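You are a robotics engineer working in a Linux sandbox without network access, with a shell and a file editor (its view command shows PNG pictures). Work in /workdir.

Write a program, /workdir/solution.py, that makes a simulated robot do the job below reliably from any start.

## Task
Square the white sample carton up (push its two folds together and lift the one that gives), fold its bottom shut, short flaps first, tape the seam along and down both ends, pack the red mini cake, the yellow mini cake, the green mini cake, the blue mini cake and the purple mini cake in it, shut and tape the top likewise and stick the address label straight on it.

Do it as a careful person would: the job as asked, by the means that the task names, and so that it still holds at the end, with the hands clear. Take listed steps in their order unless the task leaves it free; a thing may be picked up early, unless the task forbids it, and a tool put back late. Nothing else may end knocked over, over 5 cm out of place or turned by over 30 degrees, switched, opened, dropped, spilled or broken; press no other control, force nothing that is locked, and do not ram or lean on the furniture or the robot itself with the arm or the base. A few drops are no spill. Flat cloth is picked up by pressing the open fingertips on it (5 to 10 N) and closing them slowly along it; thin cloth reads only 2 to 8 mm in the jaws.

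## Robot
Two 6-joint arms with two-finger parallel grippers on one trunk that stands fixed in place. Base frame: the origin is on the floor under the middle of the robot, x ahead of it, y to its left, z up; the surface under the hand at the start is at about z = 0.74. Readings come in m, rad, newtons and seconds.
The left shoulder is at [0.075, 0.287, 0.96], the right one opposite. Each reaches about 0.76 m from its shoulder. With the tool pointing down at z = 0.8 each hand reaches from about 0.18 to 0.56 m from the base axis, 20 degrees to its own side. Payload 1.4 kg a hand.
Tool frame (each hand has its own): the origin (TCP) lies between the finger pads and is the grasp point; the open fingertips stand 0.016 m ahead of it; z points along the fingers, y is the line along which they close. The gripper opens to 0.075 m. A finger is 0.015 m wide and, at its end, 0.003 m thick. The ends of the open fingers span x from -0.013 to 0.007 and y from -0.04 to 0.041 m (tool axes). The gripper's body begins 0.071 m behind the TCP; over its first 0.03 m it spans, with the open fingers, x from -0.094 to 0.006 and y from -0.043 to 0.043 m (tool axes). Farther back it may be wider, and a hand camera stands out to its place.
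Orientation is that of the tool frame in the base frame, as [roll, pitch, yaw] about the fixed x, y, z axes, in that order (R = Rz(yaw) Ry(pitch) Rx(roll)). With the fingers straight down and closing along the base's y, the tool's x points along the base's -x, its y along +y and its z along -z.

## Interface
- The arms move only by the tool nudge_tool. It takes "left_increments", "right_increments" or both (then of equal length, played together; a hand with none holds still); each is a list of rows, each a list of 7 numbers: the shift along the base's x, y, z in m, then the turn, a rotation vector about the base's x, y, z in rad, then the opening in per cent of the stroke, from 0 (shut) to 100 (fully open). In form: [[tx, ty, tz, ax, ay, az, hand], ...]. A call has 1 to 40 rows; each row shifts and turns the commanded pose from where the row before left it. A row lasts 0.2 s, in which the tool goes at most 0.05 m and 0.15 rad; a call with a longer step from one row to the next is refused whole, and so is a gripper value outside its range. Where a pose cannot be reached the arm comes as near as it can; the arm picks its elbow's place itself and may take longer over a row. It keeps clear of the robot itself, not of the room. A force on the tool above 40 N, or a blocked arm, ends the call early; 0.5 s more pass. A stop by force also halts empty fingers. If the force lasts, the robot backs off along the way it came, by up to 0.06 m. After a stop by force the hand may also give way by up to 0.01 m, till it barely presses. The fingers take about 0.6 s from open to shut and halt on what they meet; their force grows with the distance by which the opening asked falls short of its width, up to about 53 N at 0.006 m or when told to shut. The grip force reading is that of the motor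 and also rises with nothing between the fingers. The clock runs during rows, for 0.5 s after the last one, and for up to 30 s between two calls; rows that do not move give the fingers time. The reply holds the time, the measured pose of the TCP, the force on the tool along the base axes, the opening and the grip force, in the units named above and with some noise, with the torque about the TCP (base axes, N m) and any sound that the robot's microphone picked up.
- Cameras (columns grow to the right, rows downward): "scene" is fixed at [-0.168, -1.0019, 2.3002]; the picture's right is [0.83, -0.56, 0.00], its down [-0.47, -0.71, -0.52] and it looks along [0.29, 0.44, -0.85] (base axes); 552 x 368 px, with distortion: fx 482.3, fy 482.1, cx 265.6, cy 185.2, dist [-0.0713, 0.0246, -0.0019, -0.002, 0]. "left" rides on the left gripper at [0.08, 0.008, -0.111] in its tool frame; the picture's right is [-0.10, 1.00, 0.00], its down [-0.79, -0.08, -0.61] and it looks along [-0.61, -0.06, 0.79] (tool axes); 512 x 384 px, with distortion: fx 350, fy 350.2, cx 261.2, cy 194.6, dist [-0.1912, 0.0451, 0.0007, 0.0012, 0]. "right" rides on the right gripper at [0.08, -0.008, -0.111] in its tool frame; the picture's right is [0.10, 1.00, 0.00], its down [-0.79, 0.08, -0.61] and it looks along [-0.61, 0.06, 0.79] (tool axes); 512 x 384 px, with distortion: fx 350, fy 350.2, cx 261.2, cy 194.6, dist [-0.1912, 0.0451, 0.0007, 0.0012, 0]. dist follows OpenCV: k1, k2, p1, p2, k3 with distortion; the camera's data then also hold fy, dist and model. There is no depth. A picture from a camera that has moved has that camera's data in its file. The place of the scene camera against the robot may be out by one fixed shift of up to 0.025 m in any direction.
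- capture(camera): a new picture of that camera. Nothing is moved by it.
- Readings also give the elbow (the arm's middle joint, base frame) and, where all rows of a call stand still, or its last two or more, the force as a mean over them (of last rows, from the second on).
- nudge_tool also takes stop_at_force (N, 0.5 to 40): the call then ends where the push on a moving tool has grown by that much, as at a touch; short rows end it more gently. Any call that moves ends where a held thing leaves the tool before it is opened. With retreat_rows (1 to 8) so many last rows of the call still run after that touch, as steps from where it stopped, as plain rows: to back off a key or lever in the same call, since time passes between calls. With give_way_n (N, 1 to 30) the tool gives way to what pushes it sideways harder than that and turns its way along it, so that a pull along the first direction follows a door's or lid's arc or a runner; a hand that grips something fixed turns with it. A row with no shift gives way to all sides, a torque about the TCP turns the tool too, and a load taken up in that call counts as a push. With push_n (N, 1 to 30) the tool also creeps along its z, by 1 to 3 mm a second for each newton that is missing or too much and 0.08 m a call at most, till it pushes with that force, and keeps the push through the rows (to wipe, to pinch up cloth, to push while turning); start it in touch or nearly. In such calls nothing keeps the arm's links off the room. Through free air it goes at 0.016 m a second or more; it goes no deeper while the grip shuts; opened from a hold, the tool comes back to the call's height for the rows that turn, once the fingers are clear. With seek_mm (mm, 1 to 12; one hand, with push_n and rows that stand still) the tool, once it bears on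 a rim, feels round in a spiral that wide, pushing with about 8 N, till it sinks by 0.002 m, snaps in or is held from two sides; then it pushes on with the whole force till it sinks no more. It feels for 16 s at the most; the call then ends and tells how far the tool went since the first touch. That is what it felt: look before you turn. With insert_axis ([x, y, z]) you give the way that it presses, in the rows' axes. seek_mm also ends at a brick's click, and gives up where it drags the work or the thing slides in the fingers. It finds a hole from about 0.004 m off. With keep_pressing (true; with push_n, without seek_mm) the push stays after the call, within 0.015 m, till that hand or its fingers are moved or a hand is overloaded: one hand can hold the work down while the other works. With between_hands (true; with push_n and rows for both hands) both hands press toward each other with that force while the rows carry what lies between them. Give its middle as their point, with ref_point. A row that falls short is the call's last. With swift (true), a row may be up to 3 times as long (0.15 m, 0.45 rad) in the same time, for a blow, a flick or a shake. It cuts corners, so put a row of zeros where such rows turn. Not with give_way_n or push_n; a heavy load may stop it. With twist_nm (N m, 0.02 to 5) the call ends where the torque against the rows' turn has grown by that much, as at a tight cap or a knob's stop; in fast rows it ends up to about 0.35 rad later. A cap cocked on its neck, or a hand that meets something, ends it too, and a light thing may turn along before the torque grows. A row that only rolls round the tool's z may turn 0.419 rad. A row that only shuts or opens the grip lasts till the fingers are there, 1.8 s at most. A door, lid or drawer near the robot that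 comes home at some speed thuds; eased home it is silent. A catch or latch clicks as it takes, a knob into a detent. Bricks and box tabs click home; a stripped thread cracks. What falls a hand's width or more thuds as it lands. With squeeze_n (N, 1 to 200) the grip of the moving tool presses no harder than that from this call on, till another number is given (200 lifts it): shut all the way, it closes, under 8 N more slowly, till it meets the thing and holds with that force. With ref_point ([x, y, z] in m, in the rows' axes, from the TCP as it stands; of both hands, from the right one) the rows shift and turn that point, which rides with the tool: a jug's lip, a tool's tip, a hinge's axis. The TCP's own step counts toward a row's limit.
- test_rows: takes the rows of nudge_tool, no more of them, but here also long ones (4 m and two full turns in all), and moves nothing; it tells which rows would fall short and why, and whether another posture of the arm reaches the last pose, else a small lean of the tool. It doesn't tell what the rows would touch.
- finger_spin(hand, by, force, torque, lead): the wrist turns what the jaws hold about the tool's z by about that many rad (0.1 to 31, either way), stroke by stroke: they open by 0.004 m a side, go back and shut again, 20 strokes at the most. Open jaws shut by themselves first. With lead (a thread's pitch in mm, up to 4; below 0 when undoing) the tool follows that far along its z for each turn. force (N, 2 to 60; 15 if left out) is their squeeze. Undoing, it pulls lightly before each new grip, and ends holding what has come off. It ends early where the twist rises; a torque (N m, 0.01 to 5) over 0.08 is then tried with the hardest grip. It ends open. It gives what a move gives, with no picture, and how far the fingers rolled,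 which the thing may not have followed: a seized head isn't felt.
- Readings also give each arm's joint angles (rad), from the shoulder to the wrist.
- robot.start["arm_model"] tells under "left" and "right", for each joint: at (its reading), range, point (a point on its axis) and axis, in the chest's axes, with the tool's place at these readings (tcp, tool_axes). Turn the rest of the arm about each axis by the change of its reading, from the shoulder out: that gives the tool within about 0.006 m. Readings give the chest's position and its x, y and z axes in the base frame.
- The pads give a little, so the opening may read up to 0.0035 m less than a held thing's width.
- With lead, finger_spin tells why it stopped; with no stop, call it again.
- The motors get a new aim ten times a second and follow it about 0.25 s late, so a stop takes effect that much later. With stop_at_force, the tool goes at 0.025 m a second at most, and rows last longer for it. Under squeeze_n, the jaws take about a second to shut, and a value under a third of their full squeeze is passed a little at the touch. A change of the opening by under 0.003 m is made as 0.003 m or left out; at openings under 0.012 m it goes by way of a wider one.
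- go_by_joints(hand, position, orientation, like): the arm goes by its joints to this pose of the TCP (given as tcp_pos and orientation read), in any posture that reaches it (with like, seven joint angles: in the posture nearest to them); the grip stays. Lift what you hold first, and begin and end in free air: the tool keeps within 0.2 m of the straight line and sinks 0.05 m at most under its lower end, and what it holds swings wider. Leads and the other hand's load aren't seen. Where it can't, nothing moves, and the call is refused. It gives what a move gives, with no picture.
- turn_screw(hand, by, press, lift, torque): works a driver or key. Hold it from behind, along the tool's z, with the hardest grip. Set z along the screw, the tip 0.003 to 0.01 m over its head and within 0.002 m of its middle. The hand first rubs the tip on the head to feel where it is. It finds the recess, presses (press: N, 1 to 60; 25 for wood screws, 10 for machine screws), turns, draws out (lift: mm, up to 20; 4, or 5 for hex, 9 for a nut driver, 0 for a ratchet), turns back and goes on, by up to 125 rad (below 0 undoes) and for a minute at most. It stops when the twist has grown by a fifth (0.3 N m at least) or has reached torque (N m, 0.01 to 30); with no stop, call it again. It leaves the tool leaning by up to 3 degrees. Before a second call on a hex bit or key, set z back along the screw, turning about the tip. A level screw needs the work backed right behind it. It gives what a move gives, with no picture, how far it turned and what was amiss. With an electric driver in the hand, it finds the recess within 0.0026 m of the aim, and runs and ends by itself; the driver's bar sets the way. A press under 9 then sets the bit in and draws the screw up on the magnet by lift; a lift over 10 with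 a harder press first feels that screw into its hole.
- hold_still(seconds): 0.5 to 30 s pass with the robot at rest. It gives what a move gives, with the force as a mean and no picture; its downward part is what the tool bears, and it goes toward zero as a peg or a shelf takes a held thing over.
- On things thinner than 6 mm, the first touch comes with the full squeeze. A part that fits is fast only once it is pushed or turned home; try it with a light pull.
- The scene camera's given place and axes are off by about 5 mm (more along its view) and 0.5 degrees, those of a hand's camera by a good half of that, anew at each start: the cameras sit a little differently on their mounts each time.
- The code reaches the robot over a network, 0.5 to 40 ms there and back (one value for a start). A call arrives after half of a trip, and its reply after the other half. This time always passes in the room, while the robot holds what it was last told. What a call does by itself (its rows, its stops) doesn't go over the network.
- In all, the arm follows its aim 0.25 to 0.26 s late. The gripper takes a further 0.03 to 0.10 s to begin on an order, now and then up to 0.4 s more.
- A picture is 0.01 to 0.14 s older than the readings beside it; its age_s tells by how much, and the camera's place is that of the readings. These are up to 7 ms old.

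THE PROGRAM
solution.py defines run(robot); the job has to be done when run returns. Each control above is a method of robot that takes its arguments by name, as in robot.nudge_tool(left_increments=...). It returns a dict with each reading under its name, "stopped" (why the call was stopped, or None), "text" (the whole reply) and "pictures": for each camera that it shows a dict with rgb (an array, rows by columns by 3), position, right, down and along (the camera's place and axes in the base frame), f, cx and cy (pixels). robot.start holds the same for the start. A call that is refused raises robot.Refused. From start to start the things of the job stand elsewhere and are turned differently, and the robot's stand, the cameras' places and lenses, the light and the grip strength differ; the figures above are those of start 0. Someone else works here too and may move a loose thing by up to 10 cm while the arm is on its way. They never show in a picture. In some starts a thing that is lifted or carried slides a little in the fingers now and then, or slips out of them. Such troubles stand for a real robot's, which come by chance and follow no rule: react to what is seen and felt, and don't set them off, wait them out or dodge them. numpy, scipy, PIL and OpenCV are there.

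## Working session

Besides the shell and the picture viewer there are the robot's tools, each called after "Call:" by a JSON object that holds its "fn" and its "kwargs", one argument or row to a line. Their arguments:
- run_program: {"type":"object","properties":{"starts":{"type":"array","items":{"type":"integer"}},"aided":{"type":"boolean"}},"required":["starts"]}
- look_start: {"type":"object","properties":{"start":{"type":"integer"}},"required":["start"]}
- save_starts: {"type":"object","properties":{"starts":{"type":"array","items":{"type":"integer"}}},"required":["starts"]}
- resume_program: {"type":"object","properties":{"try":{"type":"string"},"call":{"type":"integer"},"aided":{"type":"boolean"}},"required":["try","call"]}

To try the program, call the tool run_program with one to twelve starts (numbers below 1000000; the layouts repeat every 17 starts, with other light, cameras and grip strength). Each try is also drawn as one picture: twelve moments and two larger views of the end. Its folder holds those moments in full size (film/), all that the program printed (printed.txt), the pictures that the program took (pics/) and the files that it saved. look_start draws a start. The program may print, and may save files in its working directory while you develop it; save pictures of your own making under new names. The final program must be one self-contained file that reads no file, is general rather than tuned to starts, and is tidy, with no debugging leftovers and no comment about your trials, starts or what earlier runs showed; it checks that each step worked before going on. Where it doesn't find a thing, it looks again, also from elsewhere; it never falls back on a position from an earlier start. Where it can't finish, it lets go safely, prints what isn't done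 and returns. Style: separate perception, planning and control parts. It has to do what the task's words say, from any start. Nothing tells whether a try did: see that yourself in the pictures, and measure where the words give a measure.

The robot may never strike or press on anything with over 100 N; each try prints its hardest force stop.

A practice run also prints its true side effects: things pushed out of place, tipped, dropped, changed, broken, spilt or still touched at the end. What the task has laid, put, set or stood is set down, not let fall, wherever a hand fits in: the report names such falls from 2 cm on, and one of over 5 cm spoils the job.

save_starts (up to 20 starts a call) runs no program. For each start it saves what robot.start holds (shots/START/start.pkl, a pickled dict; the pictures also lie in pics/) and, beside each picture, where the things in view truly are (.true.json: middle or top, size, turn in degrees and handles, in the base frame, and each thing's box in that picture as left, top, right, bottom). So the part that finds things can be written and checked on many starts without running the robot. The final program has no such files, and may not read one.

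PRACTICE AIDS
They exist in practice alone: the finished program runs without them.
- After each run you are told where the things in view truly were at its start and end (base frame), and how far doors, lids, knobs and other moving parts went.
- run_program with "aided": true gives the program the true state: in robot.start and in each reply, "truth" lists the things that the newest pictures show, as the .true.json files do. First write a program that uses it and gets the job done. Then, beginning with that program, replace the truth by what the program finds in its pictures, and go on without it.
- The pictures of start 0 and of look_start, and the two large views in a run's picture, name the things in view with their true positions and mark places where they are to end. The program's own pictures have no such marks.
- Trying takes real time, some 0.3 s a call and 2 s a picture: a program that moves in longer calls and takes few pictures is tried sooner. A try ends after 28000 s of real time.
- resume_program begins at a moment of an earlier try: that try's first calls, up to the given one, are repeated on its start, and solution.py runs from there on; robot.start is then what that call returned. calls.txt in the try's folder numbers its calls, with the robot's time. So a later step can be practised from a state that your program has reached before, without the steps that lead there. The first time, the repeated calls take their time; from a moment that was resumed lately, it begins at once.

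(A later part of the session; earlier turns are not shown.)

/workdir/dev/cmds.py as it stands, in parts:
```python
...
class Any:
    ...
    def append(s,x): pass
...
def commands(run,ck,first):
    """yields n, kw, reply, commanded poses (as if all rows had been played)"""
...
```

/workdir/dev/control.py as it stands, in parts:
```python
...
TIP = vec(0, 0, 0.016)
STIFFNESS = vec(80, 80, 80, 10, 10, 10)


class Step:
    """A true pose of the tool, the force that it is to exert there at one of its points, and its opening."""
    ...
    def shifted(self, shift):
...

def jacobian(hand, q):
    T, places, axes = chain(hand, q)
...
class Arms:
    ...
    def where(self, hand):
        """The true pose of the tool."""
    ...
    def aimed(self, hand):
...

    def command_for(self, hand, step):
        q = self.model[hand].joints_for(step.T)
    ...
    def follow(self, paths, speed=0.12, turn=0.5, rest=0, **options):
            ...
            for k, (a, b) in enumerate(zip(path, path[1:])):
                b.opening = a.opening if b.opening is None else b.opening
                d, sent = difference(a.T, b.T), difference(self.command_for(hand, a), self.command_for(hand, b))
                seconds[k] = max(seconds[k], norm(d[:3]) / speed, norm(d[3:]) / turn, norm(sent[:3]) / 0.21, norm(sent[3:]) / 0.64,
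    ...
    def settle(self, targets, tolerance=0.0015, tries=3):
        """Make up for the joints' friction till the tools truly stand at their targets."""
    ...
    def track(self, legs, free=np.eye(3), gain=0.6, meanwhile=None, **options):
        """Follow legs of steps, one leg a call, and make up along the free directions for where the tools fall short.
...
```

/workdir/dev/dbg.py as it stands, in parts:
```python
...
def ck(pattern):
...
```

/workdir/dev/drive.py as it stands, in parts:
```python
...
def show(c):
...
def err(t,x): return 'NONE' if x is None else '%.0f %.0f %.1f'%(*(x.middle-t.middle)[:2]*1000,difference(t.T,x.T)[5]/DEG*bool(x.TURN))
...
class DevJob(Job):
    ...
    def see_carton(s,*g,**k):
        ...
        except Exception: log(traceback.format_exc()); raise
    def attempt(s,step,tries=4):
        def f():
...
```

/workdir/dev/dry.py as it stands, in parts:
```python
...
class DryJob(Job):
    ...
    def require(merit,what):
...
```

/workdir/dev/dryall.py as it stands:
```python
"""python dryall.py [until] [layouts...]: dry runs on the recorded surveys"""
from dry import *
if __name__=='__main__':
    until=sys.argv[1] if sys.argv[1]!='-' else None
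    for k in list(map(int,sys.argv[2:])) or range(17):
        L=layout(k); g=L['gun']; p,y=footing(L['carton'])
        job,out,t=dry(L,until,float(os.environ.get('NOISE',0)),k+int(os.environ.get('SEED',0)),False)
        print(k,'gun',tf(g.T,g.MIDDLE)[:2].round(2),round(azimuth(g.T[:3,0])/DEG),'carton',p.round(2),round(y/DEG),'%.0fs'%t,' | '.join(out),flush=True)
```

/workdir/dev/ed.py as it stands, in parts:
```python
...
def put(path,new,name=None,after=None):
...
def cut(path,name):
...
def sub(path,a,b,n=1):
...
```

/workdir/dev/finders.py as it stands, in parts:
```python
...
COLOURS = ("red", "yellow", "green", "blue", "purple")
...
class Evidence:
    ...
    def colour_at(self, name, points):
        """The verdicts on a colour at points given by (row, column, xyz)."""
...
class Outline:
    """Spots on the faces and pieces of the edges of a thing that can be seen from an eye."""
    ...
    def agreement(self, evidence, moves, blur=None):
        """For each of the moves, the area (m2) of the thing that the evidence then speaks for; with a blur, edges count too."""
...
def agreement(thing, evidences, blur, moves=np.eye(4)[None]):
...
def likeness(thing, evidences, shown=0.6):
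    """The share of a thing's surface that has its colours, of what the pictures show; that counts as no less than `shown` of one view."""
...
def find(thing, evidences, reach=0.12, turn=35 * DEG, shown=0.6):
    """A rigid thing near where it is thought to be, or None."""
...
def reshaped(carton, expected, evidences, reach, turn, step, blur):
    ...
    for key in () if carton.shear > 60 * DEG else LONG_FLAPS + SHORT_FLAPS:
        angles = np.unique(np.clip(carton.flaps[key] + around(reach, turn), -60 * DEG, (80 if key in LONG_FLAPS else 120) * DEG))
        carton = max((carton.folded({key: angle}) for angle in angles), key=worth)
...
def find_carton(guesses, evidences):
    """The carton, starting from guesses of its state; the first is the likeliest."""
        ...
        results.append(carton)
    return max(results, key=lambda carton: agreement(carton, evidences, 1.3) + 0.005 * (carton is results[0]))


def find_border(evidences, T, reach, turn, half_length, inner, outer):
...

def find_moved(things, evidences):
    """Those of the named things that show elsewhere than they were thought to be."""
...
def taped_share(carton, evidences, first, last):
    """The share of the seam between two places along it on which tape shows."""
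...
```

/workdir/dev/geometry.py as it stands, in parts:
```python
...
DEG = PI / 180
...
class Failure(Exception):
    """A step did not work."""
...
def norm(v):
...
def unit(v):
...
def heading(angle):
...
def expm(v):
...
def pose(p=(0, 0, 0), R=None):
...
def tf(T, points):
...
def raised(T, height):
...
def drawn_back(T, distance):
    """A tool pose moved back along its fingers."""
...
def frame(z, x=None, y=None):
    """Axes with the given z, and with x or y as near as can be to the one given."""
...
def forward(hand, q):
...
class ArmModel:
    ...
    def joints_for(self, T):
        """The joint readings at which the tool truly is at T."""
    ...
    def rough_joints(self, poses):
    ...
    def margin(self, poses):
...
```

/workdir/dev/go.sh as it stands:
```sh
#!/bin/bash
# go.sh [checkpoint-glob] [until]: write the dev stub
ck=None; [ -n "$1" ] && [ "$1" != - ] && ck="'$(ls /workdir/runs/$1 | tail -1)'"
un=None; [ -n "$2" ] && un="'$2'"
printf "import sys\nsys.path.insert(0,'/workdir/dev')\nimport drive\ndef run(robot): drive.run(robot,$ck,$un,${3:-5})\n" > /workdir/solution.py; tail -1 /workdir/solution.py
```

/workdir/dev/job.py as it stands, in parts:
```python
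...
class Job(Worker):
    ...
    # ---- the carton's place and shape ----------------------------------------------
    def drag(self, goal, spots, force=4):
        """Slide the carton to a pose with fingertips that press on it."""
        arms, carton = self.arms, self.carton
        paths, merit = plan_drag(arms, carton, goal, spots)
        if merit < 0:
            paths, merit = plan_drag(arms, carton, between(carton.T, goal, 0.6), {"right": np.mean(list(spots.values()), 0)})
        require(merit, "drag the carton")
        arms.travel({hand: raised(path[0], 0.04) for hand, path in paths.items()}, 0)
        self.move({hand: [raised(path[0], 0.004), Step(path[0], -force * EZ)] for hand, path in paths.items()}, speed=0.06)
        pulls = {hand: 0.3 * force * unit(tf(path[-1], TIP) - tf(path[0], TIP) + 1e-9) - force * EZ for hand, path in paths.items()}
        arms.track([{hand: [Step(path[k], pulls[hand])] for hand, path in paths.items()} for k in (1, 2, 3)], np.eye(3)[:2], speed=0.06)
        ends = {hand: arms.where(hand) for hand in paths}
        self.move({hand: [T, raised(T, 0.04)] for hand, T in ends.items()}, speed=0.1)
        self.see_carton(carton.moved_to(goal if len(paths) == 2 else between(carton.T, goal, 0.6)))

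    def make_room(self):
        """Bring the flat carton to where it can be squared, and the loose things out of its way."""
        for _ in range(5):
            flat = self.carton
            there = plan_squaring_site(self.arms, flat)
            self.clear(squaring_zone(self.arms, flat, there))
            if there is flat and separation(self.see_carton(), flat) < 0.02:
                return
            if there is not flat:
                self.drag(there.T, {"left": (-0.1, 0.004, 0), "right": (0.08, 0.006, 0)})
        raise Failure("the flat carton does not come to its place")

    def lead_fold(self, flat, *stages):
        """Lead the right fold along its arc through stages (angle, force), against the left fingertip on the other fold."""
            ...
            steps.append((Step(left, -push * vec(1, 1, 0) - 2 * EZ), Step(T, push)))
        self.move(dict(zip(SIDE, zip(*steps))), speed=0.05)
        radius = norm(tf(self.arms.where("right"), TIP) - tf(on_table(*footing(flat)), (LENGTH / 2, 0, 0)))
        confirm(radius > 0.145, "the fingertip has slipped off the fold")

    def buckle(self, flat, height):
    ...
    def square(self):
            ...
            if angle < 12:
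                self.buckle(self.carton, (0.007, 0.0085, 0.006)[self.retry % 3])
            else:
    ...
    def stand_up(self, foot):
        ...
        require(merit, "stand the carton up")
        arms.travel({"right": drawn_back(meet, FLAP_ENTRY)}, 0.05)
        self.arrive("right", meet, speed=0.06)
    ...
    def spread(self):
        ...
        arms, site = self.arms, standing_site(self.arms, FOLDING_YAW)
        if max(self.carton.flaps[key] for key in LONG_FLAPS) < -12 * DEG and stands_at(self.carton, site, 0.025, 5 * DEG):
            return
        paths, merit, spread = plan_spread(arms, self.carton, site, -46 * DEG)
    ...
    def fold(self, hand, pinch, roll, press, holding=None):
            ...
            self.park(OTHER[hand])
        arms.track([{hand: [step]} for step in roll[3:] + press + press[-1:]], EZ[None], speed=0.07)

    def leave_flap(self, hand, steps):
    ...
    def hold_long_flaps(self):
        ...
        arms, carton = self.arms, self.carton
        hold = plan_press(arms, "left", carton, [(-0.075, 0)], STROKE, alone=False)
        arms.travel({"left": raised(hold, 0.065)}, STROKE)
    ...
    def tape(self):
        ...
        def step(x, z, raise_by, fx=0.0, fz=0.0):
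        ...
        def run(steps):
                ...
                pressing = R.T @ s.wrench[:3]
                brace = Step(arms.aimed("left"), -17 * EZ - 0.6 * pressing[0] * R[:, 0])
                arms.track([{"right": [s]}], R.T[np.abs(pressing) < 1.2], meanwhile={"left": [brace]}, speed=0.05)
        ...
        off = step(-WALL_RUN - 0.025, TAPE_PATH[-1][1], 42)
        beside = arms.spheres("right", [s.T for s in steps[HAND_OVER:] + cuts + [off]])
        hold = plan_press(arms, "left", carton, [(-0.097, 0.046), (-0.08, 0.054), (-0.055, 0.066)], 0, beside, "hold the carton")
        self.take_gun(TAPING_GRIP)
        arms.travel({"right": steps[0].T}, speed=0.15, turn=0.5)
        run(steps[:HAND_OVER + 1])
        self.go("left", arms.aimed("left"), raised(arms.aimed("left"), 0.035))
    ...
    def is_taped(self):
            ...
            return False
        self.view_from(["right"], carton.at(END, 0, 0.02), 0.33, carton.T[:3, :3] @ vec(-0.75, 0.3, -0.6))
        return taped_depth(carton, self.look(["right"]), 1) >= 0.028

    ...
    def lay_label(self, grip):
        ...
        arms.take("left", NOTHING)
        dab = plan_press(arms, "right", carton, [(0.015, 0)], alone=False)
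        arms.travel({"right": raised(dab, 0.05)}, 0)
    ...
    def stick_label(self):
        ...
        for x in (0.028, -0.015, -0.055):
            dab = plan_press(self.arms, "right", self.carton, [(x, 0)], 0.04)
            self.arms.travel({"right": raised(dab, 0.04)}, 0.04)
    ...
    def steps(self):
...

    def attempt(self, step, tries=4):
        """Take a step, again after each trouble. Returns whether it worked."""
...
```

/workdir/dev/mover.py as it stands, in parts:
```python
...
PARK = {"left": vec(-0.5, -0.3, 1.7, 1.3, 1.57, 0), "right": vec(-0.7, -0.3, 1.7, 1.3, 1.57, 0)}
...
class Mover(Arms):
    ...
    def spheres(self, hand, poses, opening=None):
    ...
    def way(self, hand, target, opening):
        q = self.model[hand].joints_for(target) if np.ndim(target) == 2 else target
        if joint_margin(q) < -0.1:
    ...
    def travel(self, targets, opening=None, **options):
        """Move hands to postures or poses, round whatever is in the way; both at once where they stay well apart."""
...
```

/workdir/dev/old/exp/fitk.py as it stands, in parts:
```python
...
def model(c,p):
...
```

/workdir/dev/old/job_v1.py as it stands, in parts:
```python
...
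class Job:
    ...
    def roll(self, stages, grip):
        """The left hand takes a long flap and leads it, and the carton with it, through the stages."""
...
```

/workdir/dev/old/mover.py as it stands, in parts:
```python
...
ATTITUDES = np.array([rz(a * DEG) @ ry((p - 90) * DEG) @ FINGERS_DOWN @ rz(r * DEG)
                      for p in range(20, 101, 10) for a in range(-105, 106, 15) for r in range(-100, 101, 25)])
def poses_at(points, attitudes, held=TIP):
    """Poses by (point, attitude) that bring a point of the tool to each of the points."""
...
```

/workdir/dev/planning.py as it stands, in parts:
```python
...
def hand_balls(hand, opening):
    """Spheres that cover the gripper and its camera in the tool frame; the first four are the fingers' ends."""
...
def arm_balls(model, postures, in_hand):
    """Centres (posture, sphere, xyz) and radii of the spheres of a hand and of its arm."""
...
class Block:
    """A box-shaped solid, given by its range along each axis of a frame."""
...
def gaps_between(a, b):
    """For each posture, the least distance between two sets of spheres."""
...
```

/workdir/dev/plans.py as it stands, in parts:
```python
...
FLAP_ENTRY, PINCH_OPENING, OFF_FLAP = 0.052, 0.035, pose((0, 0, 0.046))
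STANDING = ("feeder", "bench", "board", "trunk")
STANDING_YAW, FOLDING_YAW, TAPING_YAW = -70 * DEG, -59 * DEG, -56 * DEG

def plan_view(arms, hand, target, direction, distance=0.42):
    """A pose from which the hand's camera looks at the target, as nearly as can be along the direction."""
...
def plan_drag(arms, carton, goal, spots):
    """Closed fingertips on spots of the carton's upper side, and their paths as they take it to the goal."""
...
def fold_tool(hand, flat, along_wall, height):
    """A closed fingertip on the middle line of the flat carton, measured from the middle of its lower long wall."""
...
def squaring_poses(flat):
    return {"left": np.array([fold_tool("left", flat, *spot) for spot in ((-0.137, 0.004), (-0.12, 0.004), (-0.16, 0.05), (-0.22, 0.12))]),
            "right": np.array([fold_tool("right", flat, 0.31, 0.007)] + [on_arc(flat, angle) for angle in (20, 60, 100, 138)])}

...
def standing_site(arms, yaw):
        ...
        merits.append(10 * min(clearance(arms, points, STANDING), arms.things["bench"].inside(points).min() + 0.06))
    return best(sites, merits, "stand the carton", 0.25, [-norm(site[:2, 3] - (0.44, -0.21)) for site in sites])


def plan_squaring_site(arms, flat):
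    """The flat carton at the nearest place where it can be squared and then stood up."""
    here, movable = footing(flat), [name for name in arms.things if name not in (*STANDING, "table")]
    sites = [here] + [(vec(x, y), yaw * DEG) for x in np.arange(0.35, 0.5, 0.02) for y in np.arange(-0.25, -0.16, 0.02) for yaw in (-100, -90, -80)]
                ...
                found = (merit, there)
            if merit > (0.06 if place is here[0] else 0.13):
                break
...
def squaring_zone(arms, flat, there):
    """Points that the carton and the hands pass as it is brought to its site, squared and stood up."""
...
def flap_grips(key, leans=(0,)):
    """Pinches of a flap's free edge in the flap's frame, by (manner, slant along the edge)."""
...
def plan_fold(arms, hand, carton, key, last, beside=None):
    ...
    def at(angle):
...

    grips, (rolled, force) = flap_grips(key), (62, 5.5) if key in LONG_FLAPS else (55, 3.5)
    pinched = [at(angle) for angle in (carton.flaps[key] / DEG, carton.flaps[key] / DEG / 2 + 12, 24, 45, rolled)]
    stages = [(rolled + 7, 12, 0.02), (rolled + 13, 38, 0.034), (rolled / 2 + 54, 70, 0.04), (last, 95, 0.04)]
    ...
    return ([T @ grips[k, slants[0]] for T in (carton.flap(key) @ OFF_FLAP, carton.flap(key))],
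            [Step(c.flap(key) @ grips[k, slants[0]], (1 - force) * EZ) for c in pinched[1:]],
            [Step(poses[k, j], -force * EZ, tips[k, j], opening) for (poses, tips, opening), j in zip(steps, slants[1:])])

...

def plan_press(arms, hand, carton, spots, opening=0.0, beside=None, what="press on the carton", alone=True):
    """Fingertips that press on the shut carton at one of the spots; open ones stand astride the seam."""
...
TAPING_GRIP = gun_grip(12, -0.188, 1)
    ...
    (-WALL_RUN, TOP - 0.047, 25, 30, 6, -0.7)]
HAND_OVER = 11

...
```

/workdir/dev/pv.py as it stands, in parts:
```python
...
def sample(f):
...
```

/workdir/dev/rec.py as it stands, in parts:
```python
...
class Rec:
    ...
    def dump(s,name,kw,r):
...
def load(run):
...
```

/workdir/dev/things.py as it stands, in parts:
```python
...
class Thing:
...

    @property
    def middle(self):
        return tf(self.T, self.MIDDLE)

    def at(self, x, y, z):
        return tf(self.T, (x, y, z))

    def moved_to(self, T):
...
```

```bash
cd /workdir/dev; cat > /tmp/e.py <<'E'
from ed import *
put('job.py','''
    def drag(self, goal, spots, force=4):
        """Slide the carton to a pose with fingertips that press on it. They slip a little, so they go a little beyond."""
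        arms, carton = self.arms, self.carton
        paths, merit = plan_drag(arms, carton, goal, spots)
        if merit < 0:
            goal = between(carton.T, goal, 0.6)
            paths, merit = plan_drag(arms, carton, goal, {"right": np.mean(list(spots.values()), 0)})
        require(merit, "drag the carton")
        arms.travel({**PARK, **{hand: raised(path[0], 0.04) for hand, path in paths.items()}}, 0)
        self.move({hand: [raised(path[0], 0.004), Step(path[0], -force * EZ)] for hand, path in paths.items()}, speed=0.06)
        ways = {hand: unit(tf(path[-1], TIP) - tf(path[0], TIP) + 1e-9) for hand, path in paths.items()}
        self.move({hand: [Step(shifted(T, 0.009 * ways[hand]), force * (0.3 * ways[hand] - EZ)) for T in path[1:]]
                   for hand, path in paths.items()}, speed=0.08)
        self.move({hand: [arms.where(hand), raised(arms.where(hand), 0.04)] for hand in paths}, speed=0.1)
        self.see_carton(carton.moved_to(goal))
''')
put('job.py','''
    def make_room(self):
        """Bring the flat carton to where it can be squared, and the loose things out of its way."""
        for enough in (0.06, 0.04, 0.02, 0, -0.02, -0.03):
            flat = self.carton
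            there = plan_squaring_site(self.arms, flat, enough)
            cleared = self.clear(squaring_zone(self.arms, flat, there))
            if there is not flat:
                self.drag(there.T, {"left": (-0.1, 0.004, 0), "right": (0.08, 0.006, 0)})
            elif separation(self.see_carton(), flat) < 0.02:
                return
        raise Failure("the flat carton does not come to its place")
'''.replace('cleared = ',''))
put('job.py','''
    def on_fold(self, flat):
        radius = norm(tf(self.arms.where("right"), TIP) - tf(on_table(*footing(flat)), (LENGTH / 2, 0, 0)))
        confirm(radius > 0.145, "the fingertip has slipped off the fold")
''',after='make_room')
sub('job.py','''speed=0.05)
        radius = norm(tf(self.arms.where("right"), TIP) - tf(on_table(*footing(flat)), (LENGTH / 2, 0, 0)))
        confirm(radius > 0.145, "the fingertip has slipped off the fold")
''','''speed=0.05)
        self.on_fold(flat)
''')
put('job.py','''
    def meet_groove(self, flat, height):
        """Set the left fingertip on the table at one fold of the flat carton, and the right one between the walls' ends at the other,
        at a height over the table as it feels it. The right hand repeats its approach till the joints' friction is made up for."""
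        arms, u = self.arms, heading(footing(flat)[1])
        above = {"left": fold_tool("left", flat, -0.135, 0.008), "right": fold_tool("right", flat, 0.312, 0.008)}
        arms.travel({hand: raised(T, 0.04) for hand, T in above.items()}, 0)
        self.move({hand: [T] for hand, T in above.items()}, speed=0.08)
        arms.settle(above, 0.003, 1)
        self.move({hand: [Step(raised(arms.aimed(hand), -0.008), -4 * EZ)] for hand in SIDE}, speed=0.04, rest=1)
        goal = fold_tool("right", flat, 0.297, height + tf(arms.where("right"), TIP)[2] - TABLE_Z)
        T = shifted(goal, -0.003 * u - 0.001 * EZ)
        for _ in range(5):
            self.move({"left": [Step(fold_tool("left", flat, -0.122, 0), -2 * EZ)], "right": [shifted(T, 0.025 * u), T]}, speed=0.04)
            error = tf(goal, TIP) - tf(arms.where("right"), TIP)
            if abs(error[2]) < 0.0008:
                break
            T = shifted(T, error - 0.7 * (error @ u) * u)
''',after='lead_fold')
put('job.py','''
    def buckle(self, flat):
        """Push the flat carton's folds together and lift the right one."""
        arms, u = self.arms, heading(footing(flat)[1])
        self.meet_groove(flat, (0.01, 0.0085, 0.011)[self.retry % 3])
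        left, right = fold_tool("left", flat, -0.125, 0), arms.aimed("right")
        for force, lift in ((3, 0), (12, 0), (25, 0), (25, 0.007), (25, 0.02)):
            self.move({"left": [Step(left, force * u - 2 * EZ)], "right": [Step(raised(right, lift), -force * u)]}, speed=0.03)
            self.on_fold(flat)
        self.lead_fold(flat, (15, 25), (25, 22), (35, 17))
        if norm(tf(arms.where("right"), TIP) - tf(arms.where("left"), TIP)) > 0.389:
            self.lead_fold(flat, (15, 17), (2, 12))
            raise Failure("the carton has not opened")
''')
sub('job.py','self.buckle(self.carton, (0.007, 0.0085, 0.006)[self.retry % 3])','self.buckle(self.carton)')
sub('job.py','arms.travel({"right": drawn_back(meet, FLAP_ENTRY)}, 0.05)','arms.travel({"left": PARK["left"], "right": drawn_back(meet, FLAP_ENTRY)}, 0.05)')
sub('job.py','''        if max(self.carton.flaps[key] for key in LONG_FLAPS) < -12 * DEG and stands_at(self.carton, site, 0.025, 5 * DEG):
''','''        if self.carton.gapes and stands_at(self.carton, site, 0.025, 5 * DEG):
''')
sub('things.py','''    @property
    def traps_short''','''    @property
    def gapes(self):
        """Whether the opening is square and the long flaps lean well away from it."""
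        return max(self.flaps[key] for key in LONG_FLAPS) < -12 * DEG and abs(self.shear) < 5 * DEG

    @property
    def traps_short''')
sub('job.py','''        arms.track([{hand: [step]} for step in roll[3:] + press + press[-1:]], EZ[None], speed=0.07)
''','''        for steps, speed in ((roll[3:], 0.07), (press[:2], 0.018), (press[2:] + press[-1:], 0.07)):
            arms.track([{hand: [step]} for step in steps], EZ[None], speed=speed)
''')
sub('plans.py','''    grips, (rolled, force) = flap_grips(key), (62, 5.5) if key in LONG_FLAPS else (55, 3.5)
''','''    grips, (rolled, force) = flap_grips(key), (62, 4.5) if key in LONG_FLAPS else (55, 3)
''')
sub('plans.py','(1 - force) * EZ) for c','-force * EZ) for c')
sub('plans.py','[Step(poses[k, j], -force * EZ, tips[k, j], opening) for','[Step(poses[k, j], -5.3 * EZ, tips[k, j], opening) for')
sub('plans.py','def plan_squaring_site(arms, flat):','def plan_squaring_site(arms, flat, enough):')
sub('plans.py','squared and then stood up."""\n    here','squared and then stood up; where it lies, if that has merit enough."""\n    here')
sub('plans.py','(0.06 if place is here[0]','(enough if place is here[0]')
put('plans.py','''
def presses(arms, hand, carton, spots, opening=0.0, alone=True):
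    """Poses of fingertips that press on spots of the shut carton, and their merits; open ones stand astride the seam."""
    u, v, up = carton.T[:3, :3].T
    attitudes = ATTITUDES[ATTITUDES[:, 2, 2] < -0.55]
    if opening:
        attitudes = np.array([frame(u * np.sin(lean) - up * np.cos(lean), y=flip * v) for lean in np.arange(-30, 60, 5) * DEG for flip in (1, -1)])
    poses = poses_at([carton.at(x, y, TOP + 0.002) for x, y in spots], attitudes).reshape(-1, 4, 4)
    top = [Block(carton.T, (-END, END), (-WIDTH / 2, WIDTH / 2), (-TOP, TOP))]
    return poses, np.minimum(*(arms.merits(hand, T, opening, ("carton",), top, alone, ends=4) for T in (poses, pose(0.05 * EZ) @ poses)))


def plan_press(arms, hand, carton, along_seam, opening=0.0, alone=True):
    poses, merits = presses(arms, hand, carton, [(along_seam, 0)], opening, alone)
    return best(poses, merits, "press on the carton", 0.25, -0.03 * poses[:, 2, 2])
''',name='plan_press')
open('plans.py','a').write('''

def plan_hold(arms, carton, steps):
    """A fingertip of the left hand that holds the carton down beside the gun's steps, no nearer to the edge than it has to be.
    The robot keeps the commanded postures apart, so these need room as well as the true ones."""
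    poses, merits = presses(arms, "left", carton, [(x, y) for x in (-0.098, -0.08) for y in (0.046, 0.054, 0.061, 0.068)])
    with_gun = np.vstack([hand_balls("right", 0.022), carried(inv(TAPING_GRIP), Gun.BALLS)])
    centres, radii = arm_balls(arms.model["right"], arms.model["right"].rough_joints(np.array([step.T for step in steps])), with_gun)
    merits = kept_apart(arms, "left", poses, merits, 0, (centres, radii + 0.008))
    chosen = np.argsort(-merits)[:250]
    poses, (centres, radii) = poses[chosen], arms.commanded_spheres("right", steps, 0.022)
    own = arms.commanded_spheres("left", [Step(T, -HOLDING_FORCE * EZ) for T in poses], 0)
    merits = np.minimum(merits[chosen], 10 * np.min([gaps_between(own, (row[None], radii + 0.028)) for row in centres], 0))
    return best(poses, merits, "hold the carton", 0.14, -0.03 * poses[:, 2, 2] - 4 * (poses @ np.r_[TIP, 1])[:, :3] @ carton.T[:3, 1])
''')
sub('plans.py','HAND_OVER = 11','HAND_OVER, HOLDING_FORCE = 11, 17')
put('control.py','''
    def command_joints(self, hand, step):
        q = self.model[hand].joints_for(step.T)
        if min((q - JOINT_LOW).min(), (JOINT_HIGH - q).min()) < -0.12:
            raise Failure("a pose is beyond the reach of the %s arm" % hand)
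        mass, centre = self.model[hand].load
        q = q + jacobian(hand, q).T @ (step.wrench + Step(step.T, 9.81 * mass * EZ, centre).wrench) / STIFFNESS
        return np.clip(q, JOINT_LOW + 0.002, JOINT_HIGH - 0.002)

    def command_for(self, hand, step):
        return forward(hand, self.command_joints(hand, step))
''',name='command_for')
put('mover.py','''
    def commanded_spheres(self, hand, steps, opening):
        return arm_balls(self.model[hand], [self.command_joints(hand, step) for step in steps], hand_balls(hand, opening))
''',after='spheres')
sub('job.py','''        beside = arms.spheres("right", [s.T for s in steps[HAND_OVER:] + cuts + [off]])
        hold = plan_press(arms, "left", carton, [(-0.097, 0.046), (-0.08, 0.054), (-0.055, 0.066)], 0, beside, "hold the carton")
        self.take_gun(TAPING_GRIP)
''','''        self.take_gun(TAPING_GRIP)
        hold = plan_hold(arms, carton, steps[HAND_OVER:] + cuts + [off])
''')
sub('plans.py','''    with_gun = np.vstack([hand_balls("right", 0.022), carried(inv(TAPING_GRIP), Gun.BALLS)])
    centres, radii = arm_balls(arms.model["right"], arms.model["right"].rough_joints(np.array([step.T for step in steps])), with_gun)
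''','''    centres, radii = arms.spheres("right", [step.T for step in steps], 0.022)
''')
sub('job.py','-17 * EZ','-HOLDING_FORCE * EZ')
sub('job.py','[(-0.075, 0)]','-0.075'); sub('job.py','[(0.015, 0)]','0.015'); sub('job.py','[(x, 0)], 0.04','x, 0.04')
sub('job.py','def attempt(self, step, tries=4)','def attempt(self, step, tries=6)'); sub('drive.py','def attempt(s,step,tries=4)','def attempt(s,step,tries=6)')
sub('plans.py','-59 * DEG, -56 * DEG','-59 * DEG, -53 * DEG')
sub('plans.py','(0.44, -0.21)','(0.445, -0.222)')
sub('finders.py','else 120) * DEG','else 104) * DEG')
sub('finders.py','''    return max(results, key=lambda carton: agreement(carton, evidences, 1.3) + 0.005 * (carton is results[0]))
''','''    return max(results, key=lambda carton: agreement(carton, evidences, 1.3) + 0.005 * (carton is results[0])
               + 0.05 * carton.shut * taped_share(carton, evidences, -0.115, 0.115))
''')
put('finders.py','''
def has_left(thing, evidence):
    """Whether bare wood shows where a thing is thought to be."""
    spots = Outline(thing, evidence.view.eye).spots
    return np.concatenate([(evidence.colour_at("wood", points[None]) > 0) & (evidence.colour_at(colour, points[None]) < 0)
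                           for colour, points in spots.items()], 1).mean() > 0.6


def find_moved(things, evidences):
    """Those of the named things that have left their places and show elsewhere."""
    moved_things = {}
    for name, thing in things.items():
        views = [evidence for evidence in evidences if has_left(thing, evidence)]
        found = find(thing, views, shown=0.8) if views else None
        if found and separation(found, thing) > 0.02:
            moved_things[name] = found
    return moved_things
''',name='find_moved')
E
python3 -c "import sys; sys.path.insert(0,'.'); exec(open('/tmp/e.py').read())"; grep -n "MOVED" ../runs/068*/log.txt
cat > /tmp/x.py <<'E'
from pv import *
d=pickle.load(open('/workdir/runs/068_start16/see_051_things.pkl','rb')); pickle.dump(d['things'],open('/workdir/tmp/lay_16.pkl','wb'))
for run in ('068_start16','068_start21'):
    prev=None
    for f in sorted(glob.glob('/workdir/runs/%s/see_*.pkl'%run)):
        d=sample(f) if 'carton' in f else pickle.load(open(f,'rb'))
        if 'carton' in f:
            m=find_moved({k:prev[k] for k in ('gun',*COLOURS) if k in prev},d['ev'])
            for k in m: print(run,d['n'],k,err(prev[k],m[k]),likeness(m[k],d['ev']))
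            if d['n']>440: print(d['n'],show(find_carton(d['guesses'],d['ev'])))
        prev=d['things']
E
./py /tmp/x.py
```

```text
../runs/068_start16/log.txt:39:MOVED yellow -40 -138 0.0
../runs/068_start16/log.txt:73:MOVED gun 27 95 -23.5
../runs/068_start21/log.txt:76:MOVED gun 125 107 -13.0
448 at [ 0.43  -0.204  0.877] yaw -57.5 z[0. 0. 1.] shear 1.3 LRNF 90 90 90 90 / 0 0 0 0
454 at [ 0.43  -0.202  0.877] yaw -58.2 z[0. 0. 1.] shear 1.3 LRNF 90 90 90 90 / 0 0 0 0
464 at [ 0.447 -0.195  0.877] yaw -57.5 z[0. 0. 1.] shear 0.0 LRNF 90 90 90 90 / 0 0 0 0
474 at [ 0.445 -0.209  0.877] yaw -54.9 z[0. 0. 1.] shear 0.0 LRNF 90 90 90 90 / 0 0 0 0
480 at [ 0.44  -0.208  0.877] yaw -53.3 z[0. 0. 1.] shear 0.0 LRNF 90 90 90 90 / 0 0 0 0
```

```bash
cd /workdir/dev; cat da.sh; time LOW=.05 NOISE=.6 ./da.sh - 0 1 2 3 4 5 6 7 8 9 10 11 12 13 14 15 16 2>&1 | cut -c1-260
```

```text
#!/bin/bash
# da.sh until layouts...: dry runs, two at a time
export OMP_NUM_THREADS=1 OPENBLAS_NUM_THREADS=1; u=$1; shift
echo "$@" | tr ' ' '\n' | xargs -P2 -I{} /workdir/dev/py dryall.py $u {} | sort -n
0 gun [ 0.4  -0.65] 4 carton [ 0.36 -0.23] -110 54s upend FAILED Failure('the carton has not opened') [] ['upend', 'square', 'buckle']
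1 gun [ 0.61 -0.53] -3 carton [ 0.53 -0.15] -87 33s upend FAILED Failure('the carton has not opened') [] ['upend', 'square', 'buckle']
2 gun [ 0.57 -0.62] 36 carton [ 0.43 -0.16] -62 35s upend FAILED Failure('the carton has not opened') [] ['upend', 'square', 'buckle']
3 gun [ 0.46 -0.62] 13 carton [ 0.37 -0.21] -87 103s upend FAILED Failure('the carton has not opened') [] ['upend', 'square', 'buckle']
4 gun [ 0.47 -0.61] 8 carton [ 0.48 -0.23] -90 90s upend FAILED Failure('the carton has not opened') [] ['upend', 'square', 'buckle']
5 gun [ 0.6  -0.64] -17 carton [ 0.55 -0.24] -110 82s upend FAILED Failure('the carton has not opened') [] ['upend', 'square', 'buckle']
6 gun [ 0.36 -0.56] 5 carton [ 0.38 -0.14] -96 79s upend FAILED Failure('the carton has not opened') [] ['upend', 'square', 'buckle']
7 gun [ 0.59 -0.58] 13 carton [ 0.46 -0.19] -88 56s upend FAILED Failure('the carton has not opened') [] ['upend', 'square', 'buckle']
8 gun [ 0.37 -0.71] -4 carton [ 0.4  -0.33] -112 97s upend FAILED Failure('the carton has not opened') ['drag the carton 0.00'] ['upend', 'square', 'buckle']
9 gun [ 0.49 -0.68] 4 carton [ 0.41 -0.23] -82 57s upend FAILED Failure('the carton has not opened') [] ['upend', 'square', 'buckle']
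10 gun [ 0.47 -0.68] 41 carton [ 0.43 -0.29] -46 56s upend FAILED Failure('the carton has not opened') [] ['upend', 'square', 'buckle']
11 gun [ 0.51 -0.68] 17 carton [ 0.56 -0.27] -116 97s upend FAILED Failure('the carton has not opened') [] ['upend', 'square', 'buckle']
12 gun [ 0.44 -0.74] 6 carton [ 0.45 -0.32] -94 120s upend FAILED Failure('the carton has not opened') [] ['upend', 'square', 'buckle']
13 gun [ 0.56 -0.57] 4 carton [ 0.47 -0.19] -48 61s upend FAILED Failure('the carton has not opened') [] ['upend', 'square', 'buckle']
14 gun [ 0.61 -0.47] 11 carton [ 0.5  -0.12] -71 68s upend FAILED Failure('the carton has not opened') [] ['upend', 'square', 'buckle']
15 gun [ 0.51 -0.54] 1 carton [ 0.31 -0.2 ] -96 70s upend FAILED Failure('the carton has not opened') [] ['upend', 'square', 'buckle']
16 gun [ 0.52 -0.68] -1 carton [ 0.49 -0.29] -87 88s upend FAILED Failure('a pose is beyond the reach of the left arm') [] ['upend', 'square', 'buckle', 'meet_groove', 'travel', 'way']
real	0m55.066s
user	1m40.424s
sys	0m2.044s
```

```bash
cd /workdir/dev; cat > /tmp/e.py <<'E'
from ed import *
sub('job.py','''        if norm(tf(arms.where("right"), TIP) - tf(arms.where("left"), TIP)) > 0.389:
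            self.lead_fold(flat, (15, 17), (2, 12))
            raise Failure("the carton has not opened")
''','''        opened = norm(tf(arms.where("right"), TIP) - tf(arms.where("left"), TIP)) < 0.389
        if not opened:
            self.lead_fold(flat, (15, 17), (2, 12))
        confirm(opened, "the carton has not opened")
''')
sub('plans.py','((-0.137, 0.004), (-0.12, 0.004), (-0.16, 0.05), (-0.22, 0.12))','((-0.132, 0.05), (-0.115, 0.004), (-0.16, 0.04), (-0.24, 0.12))')
sub('plans.py','[fold_tool("right", flat, 0.31, 0.007)]','[fold_tool("right", flat, 0.32, height) for height in (0.007, 0.05)]')
E
./py /tmp/e.py;  time LOW=.05 NOISE=.6 ./da.sh - 0 1 2 3 4 5 6 7 8 9 10 11 12 13 14 15 16 2>&1 | sed -E 's/gun \[[^]]*\] [-0-9]+ carton \[[^]]*\] [-0-9]+//' | cut -c1-260
```

```text
0  293s upend: square the carton 0.04; square the carton 0.04 | bottom FAILED Failure('a pose is beyond the reach of the left arm') [] ['close', 'tape', 'plan_hold', 'commanded_spheres', 'command_joints']
1  276s bottom FAILED Failure('a pose is beyond the reach of the left arm') [] ['close', 'tape', 'plan_hold', 'commanded_spheres', 'command_joints']
2  279s bottom FAILED Failure('a pose is beyond the reach of the left arm') [] ['close', 'tape', 'plan_hold', 'commanded_spheres', 'command_joints']
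3  172s bottom FAILED Failure('a pose is beyond the reach of the right arm') [] ['close', 'fold_right_flap', 'crease', 'travel', 'way']
4  191s bottom FAILED Failure('a pose is beyond the reach of the right arm') [] ['close', 'fold_right_flap', 'crease', 'travel', 'way']
5  331s bottom FAILED Failure('a pose is beyond the reach of the left arm') [] ['close', 'tape', 'plan_hold', 'commanded_spheres', 'command_joints']
6  307s bottom FAILED Failure('a pose is beyond the reach of the left arm') [] ['close', 'tape', 'plan_hold', 'commanded_spheres', 'command_joints']
7  304s bottom FAILED Failure('a pose is beyond the reach of the left arm') [] ['close', 'tape', 'plan_hold', 'commanded_spheres', 'command_joints']
8  311s upend: drag the carton 0.00 | bottom FAILED Failure('a pose is beyond the reach of the left arm') [] ['close', 'tape', 'plan_hold', 'commanded_spheres', 'command_joints']
9  303s bottom FAILED Failure('a pose is beyond the reach of the left arm') ['fold a flap 0.02'] ['close', 'tape', 'plan_hold', 'commanded_spheres', 'command_joints']
10  304s bottom FAILED Failure('a pose is beyond the reach of the left arm') [] ['close', 'tape', 'plan_hold', 'commanded_spheres', 'command_joints']
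11  201s bottom FAILED Failure('a pose is beyond the reach of the right arm') [] ['close', 'fold_right_flap', 'crease', 'travel', 'way']
12  330s upend: square the carton 0.04 | bottom FAILED Failure('a pose is beyond the reach of the left arm') [] ['close', 'tape', 'plan_hold', 'commanded_spheres', 'command_joints']
13  307s bottom FAILED Failure('a pose is beyond the reach of the left arm') [] ['close', 'tape', 'plan_hold', 'commanded_spheres', 'command_joints']
14  298s bottom FAILED Failure('a pose is beyond the reach of the left arm') ['fold a flap 0.02'] ['close', 'tape', 'plan_hold', 'commanded_spheres', 'command_joints']
15  176s upend: stand the carton up 0.03 | bottom FAILED Failure('a pose is beyond the reach of the right arm') [] ['close', 'fold_right_flap', 'crease', 'travel', 'way']
16  202s bottom FAILED Failure('a pose is beyond the reach of the right arm') [] ['close', 'fold_right_flap', 'crease', 'travel', 'way']
real	1m19.955s
user	2m29.508s
sys	0m2.845s
```

```bash
cd /workdir/dev; sed -n 170,238p geometry.py; cat > /tmp/e.py <<'E'
from ed import *
import re
s=open('search.py').read(); f=re.search(r'def poses_at.*?\n\n\n',s,re.S)[0]; cut('search.py','poses_at')
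sub('control.py','def jacobian(',f+'def jacobian(')
sub('control.py','10, 10, 10)\n','''10, 10, 10)
LEANS = np.array([expm(unit(axis) * angle * DEG) for angle in (3, 6, 10, 15, 22) for axis in itertools.product((0, -1, 1), repeat=3) if any(axis)])
''')
put('control.py','''
    def within_reach(self, hand, T, at=TIP):
        """The pose, or if that is beyond reach, the one least turned about a point of the tool that is not."""
        if self.model[hand].margin(T) > -0.01:
            return T
        poses = poses_at([tf(T, at)], LEANS @ T[:3, :3], at)[0]
        return poses[np.argmax(np.minimum(self.model[hand].margin(poses), 0))]
''',after='look')
sub('control.py','''                b.opening = a.opening if b.opening is None else b.opening
''','''                b.T, b.opening = self.within_reach(hand, b.T, b.at), a.opening if b.opening is None else b.opening
''')
sub('mover.py','joints_for(target) if','joints_for(self.within_reach(hand, target)) if')
sub('plans.py','''    chosen = np.argsort(-merits)[:250]
''','''    require(merits.max(), "hold the carton")
    chosen = np.argsort(-merits)[:min(250, np.sum(merits > -0.05))]
''')
E
./py /tmp/e.py;  time LOW=.05 NOISE=.6 ./da.sh - 0 1 2 3 4 5 6 7 8 9 10 11 12 13 14 15 16 2>&1 | sed -E 's/gun \[[^]]*\] [-0-9]+ carton \[[^]]*\] [-0-9]+//' | cut -c1-260
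```

```text
def inverse(hand, T):
    """Joint angles (elbow up) for one tool pose or an array of them; beyond reach the elbow's angle turns negative."""
    s, R = -SIDE[hand], T[..., :3, :3]
    w = T[..., :3, 3] - R @ WRIST_TO_TCP - arm_base(hand)
    swing = np.arctan2(w[..., 1], w[..., 0])
    c, n = np.cos(swing)[..., None], np.sin(swing)[..., None]
    ahead, across, up = c * R[..., 0, :] + n * R[..., 1, :], c * R[..., 1, :] - n * R[..., 0, :], R[..., 2, :]
    yaw = np.arcsin(np.clip(across[..., 2], -1, 1))
    pitch = wrap(np.arctan2(-up[..., 2], ahead[..., 2]) - PI / 2) + PI / 2
    roll = np.arctan2(across[..., 0], across[..., 1])
    r, h = np.hypot(w[..., 0], w[..., 1]) - 0.02 - 0.074 * np.cos(pitch), w[..., 2] + 0.074 * np.sin(pitch)
    upper, fore = 0.264, np.hypot(0.245, 0.06)
    cosine = (r * r + h * h - upper ** 2 - fore ** 2) / (2 * upper * fore)
    bend = np.arccos(np.clip(cosine, -1, 1))
    shoulder = np.arctan2(r, h) - np.arctan2(fore * np.sin(bend), upper + fore * np.cos(bend))
    elbow = bend + ELBOW_STRAIGHT
    return np.stack([s * swing, shoulder, np.where(cosine > 1, 0.9 - cosine, elbow), pitch - shoulder - elbow + PI / 2,
                     PI / 2 - s * yaw, s * roll], -1)


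def joint_margin(q):
    """How far (rad) postures are from the joints' ends and from the stretched elbow."""
    return np.minimum(np.minimum(q - JOINT_LOW, JOINT_HIGH - q).min(-1), 0.6 * (q[..., 2] - ELBOW_STRAIGHT - 0.2))


def wrist_reach(postures):
    """How far the wrist lies ahead of the arm's upright axis."""
    upper, fore, hand = np.cumsum(np.atleast_2d(postures)[:, 1:4], 1).T
    return 0.02 + 0.264 * np.sin(upper) + 0.245 * np.sin(fore) - 0.06 * np.cos(fore) + 0.074 * np.sin(hand)


class ArmModel:
    """How the true arm differs from its readings: joint zeros, base, camera mount and sag."""
    SPREAD = np.r_[vec(0.4, 0.7, 0.7, 2.5, 2, 2) * DEG, [0.012] * 3, vec(1, 1.5, 0.7) * DEG, [0.003] * 3, [0.3 * DEG] * 3]
    FLEX = vec(0, 0.05, 0.02, 0.5, 0.8, 0.5) * DEG
    PLAY = vec(0, 0, 0, 0.13, 0.07, 0) * DEG

    def __init__(self, hand, errors=None):
        self.hand = hand
        self.errors = np.zeros(18) if errors is None else errors
        self.zeros = self.errors[:6]
        self.base = shifted(turned(np.eye(4), expm(self.errors[9:12]), arm_base(hand)), self.errors[6:9])
        self.mount = pose(self.errors[12:15], expm(self.errors[15:]))
        self.load = (0.0, vec(0, 0, 0))

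    def sag(self, q):
        T, places, axes = chain(self.hand, q)
        centres = np.array([(places[1] + places[2]) / 2, (places[2] + places[3]) / 2, (places[3] + places[4]) / 2,
                            tf(T, (-0.044, 0, -0.17)), tf(T, (-0.035, 0, -0.11)), tf(T, self.load[1])])
        weights = 9.81 * vec(1.3, 0.9, 0.4, 0.35, 0.65, self.load[0])
        torque = np.zeros(6)
        for j in range(1, 6):
            lever = weights[j - 1:] @ (centres[j - 1:] - places[j])
            torque[j] = lever[0] * axes[j, 1] - lever[1] * axes[j, 0]
        return self.FLEX * torque + self.PLAY * np.tanh(torque / 0.03)

    def true_pose(self, q, sag=None):
        return self.base @ forward(self.hand, q + self.zeros + (self.sag(q) if sag is None else sag))

    def joints_for(self, T):
        """The joint readings at which the tool truly is at T."""
        q = self.rough_joints(T)
        return q - self.sag(q)

    def rough_joints(self, poses):
        return inverse(self.hand, inv(self.base) @ poses) - self.zeros

    def margin(self, poses):
        return joint_margin(self.rough_joints(poses))
0  946s upend: square the carton 0.04; square the carton 0.04 | bottom: wall view 0.04
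1  986s bottom: wall view 0.03
2  940s bottom: wall view -0.03
3  937s bottom: take the tape gun 0.04; wall view 0.01 | top: take the tape gun 0.04
4  998s bottom: fold a flap 0.01; wall view 0.02
5  998s bottom: wall view 0.03
6  958s bottom: wall view 0.04
7  1017s 
8  947s upend: drag the carton 0.00
9  930s bottom: fold a flap 0.02; wall view 0.00
10  948s bottom: wall view 0.03
11  981s bottom: wall view 0.02
12  985s upend: square the carton 0.04 | bottom: wall view 0.03
13  953s bottom: wall view 0.02
14  976s bottom: fold a flap 0.02; wall view 0.05
15  935s upend: stand the carton up 0.03 | bottom: wall view 0.02
16  997s 
real	4m44.989s
user	9m4.393s
sys	0m5.114s
```

```bash
cd /workdir/dev; cat > /tmp/x.py <<'E'
from dbg import *
job=ck('068_start16/ck_448*'); arms=job.arms; c0=job.carton.closed()
for z in (.877,.792):
  for x,y,yaw in ((.445,-.222,-53),(.455,-.235,-49)):
    c=arms.things['carton']=c0.moved_to(pose((x,y,z),rz(yaw*DEG))); out=[]
    for d in ((-.75,.3,-.6),(-1,.3,-.4),(-1,.5,-.3),(-1,.2,-.2)):
      for dist in (.33,.27):
        try:
            T=plan_view(arms,'right',c.at(END,0,.02),c.T[:3,:3]@vec(*d),dist); v=unit(tf(T,(.08,0,-.111))-c.at(END,0,TOP))@c.T[:3,:3]; out.append('%.2f'%v[0])
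        except Failure: out.append('--')
    print(z,yaw,*out)
E
./py /tmp/x.py
```

```text
0.877 -53 0.32 0.32 0.32 0.37 0.32 0.38 0.59 0.59
0.877 -49 0.28 0.28 0.27 0.28 0.27 0.31 0.47 0.47
0.792 -53 0.53 0.53 0.53 0.53 0.37 0.42 0.53 0.53
0.792 -49 0.30 0.35 0.30 0.35 0.31 0.36 0.52 0.52
```

```bash
cd /workdir/dev; cat > /tmp/e.py <<'E'
from ed import *
sub('job.py','''        self.view_from(["right"], carton.at(END, 0, 0.02), 0.33, carton.T[:3, :3] @ vec(-0.75, 0.3, -0.6))
''','''        try:
            self.view_from(["right"], carton.at(END, 0, 0.02), 0.33, carton.T[:3, :3] @ vec(-1, 0.2, -0.2))
        except Failure:
            self.view_from(["right"], carton.at(END, 0, 0.02), 0.33, carton.T[:3, :3] @ vec(-1, 0.3, -0.6))
''')
E
./py /tmp/e.py; ./go.sh - "" 5
```

```text
def run(robot): drive.run(robot,None,None,5)
```

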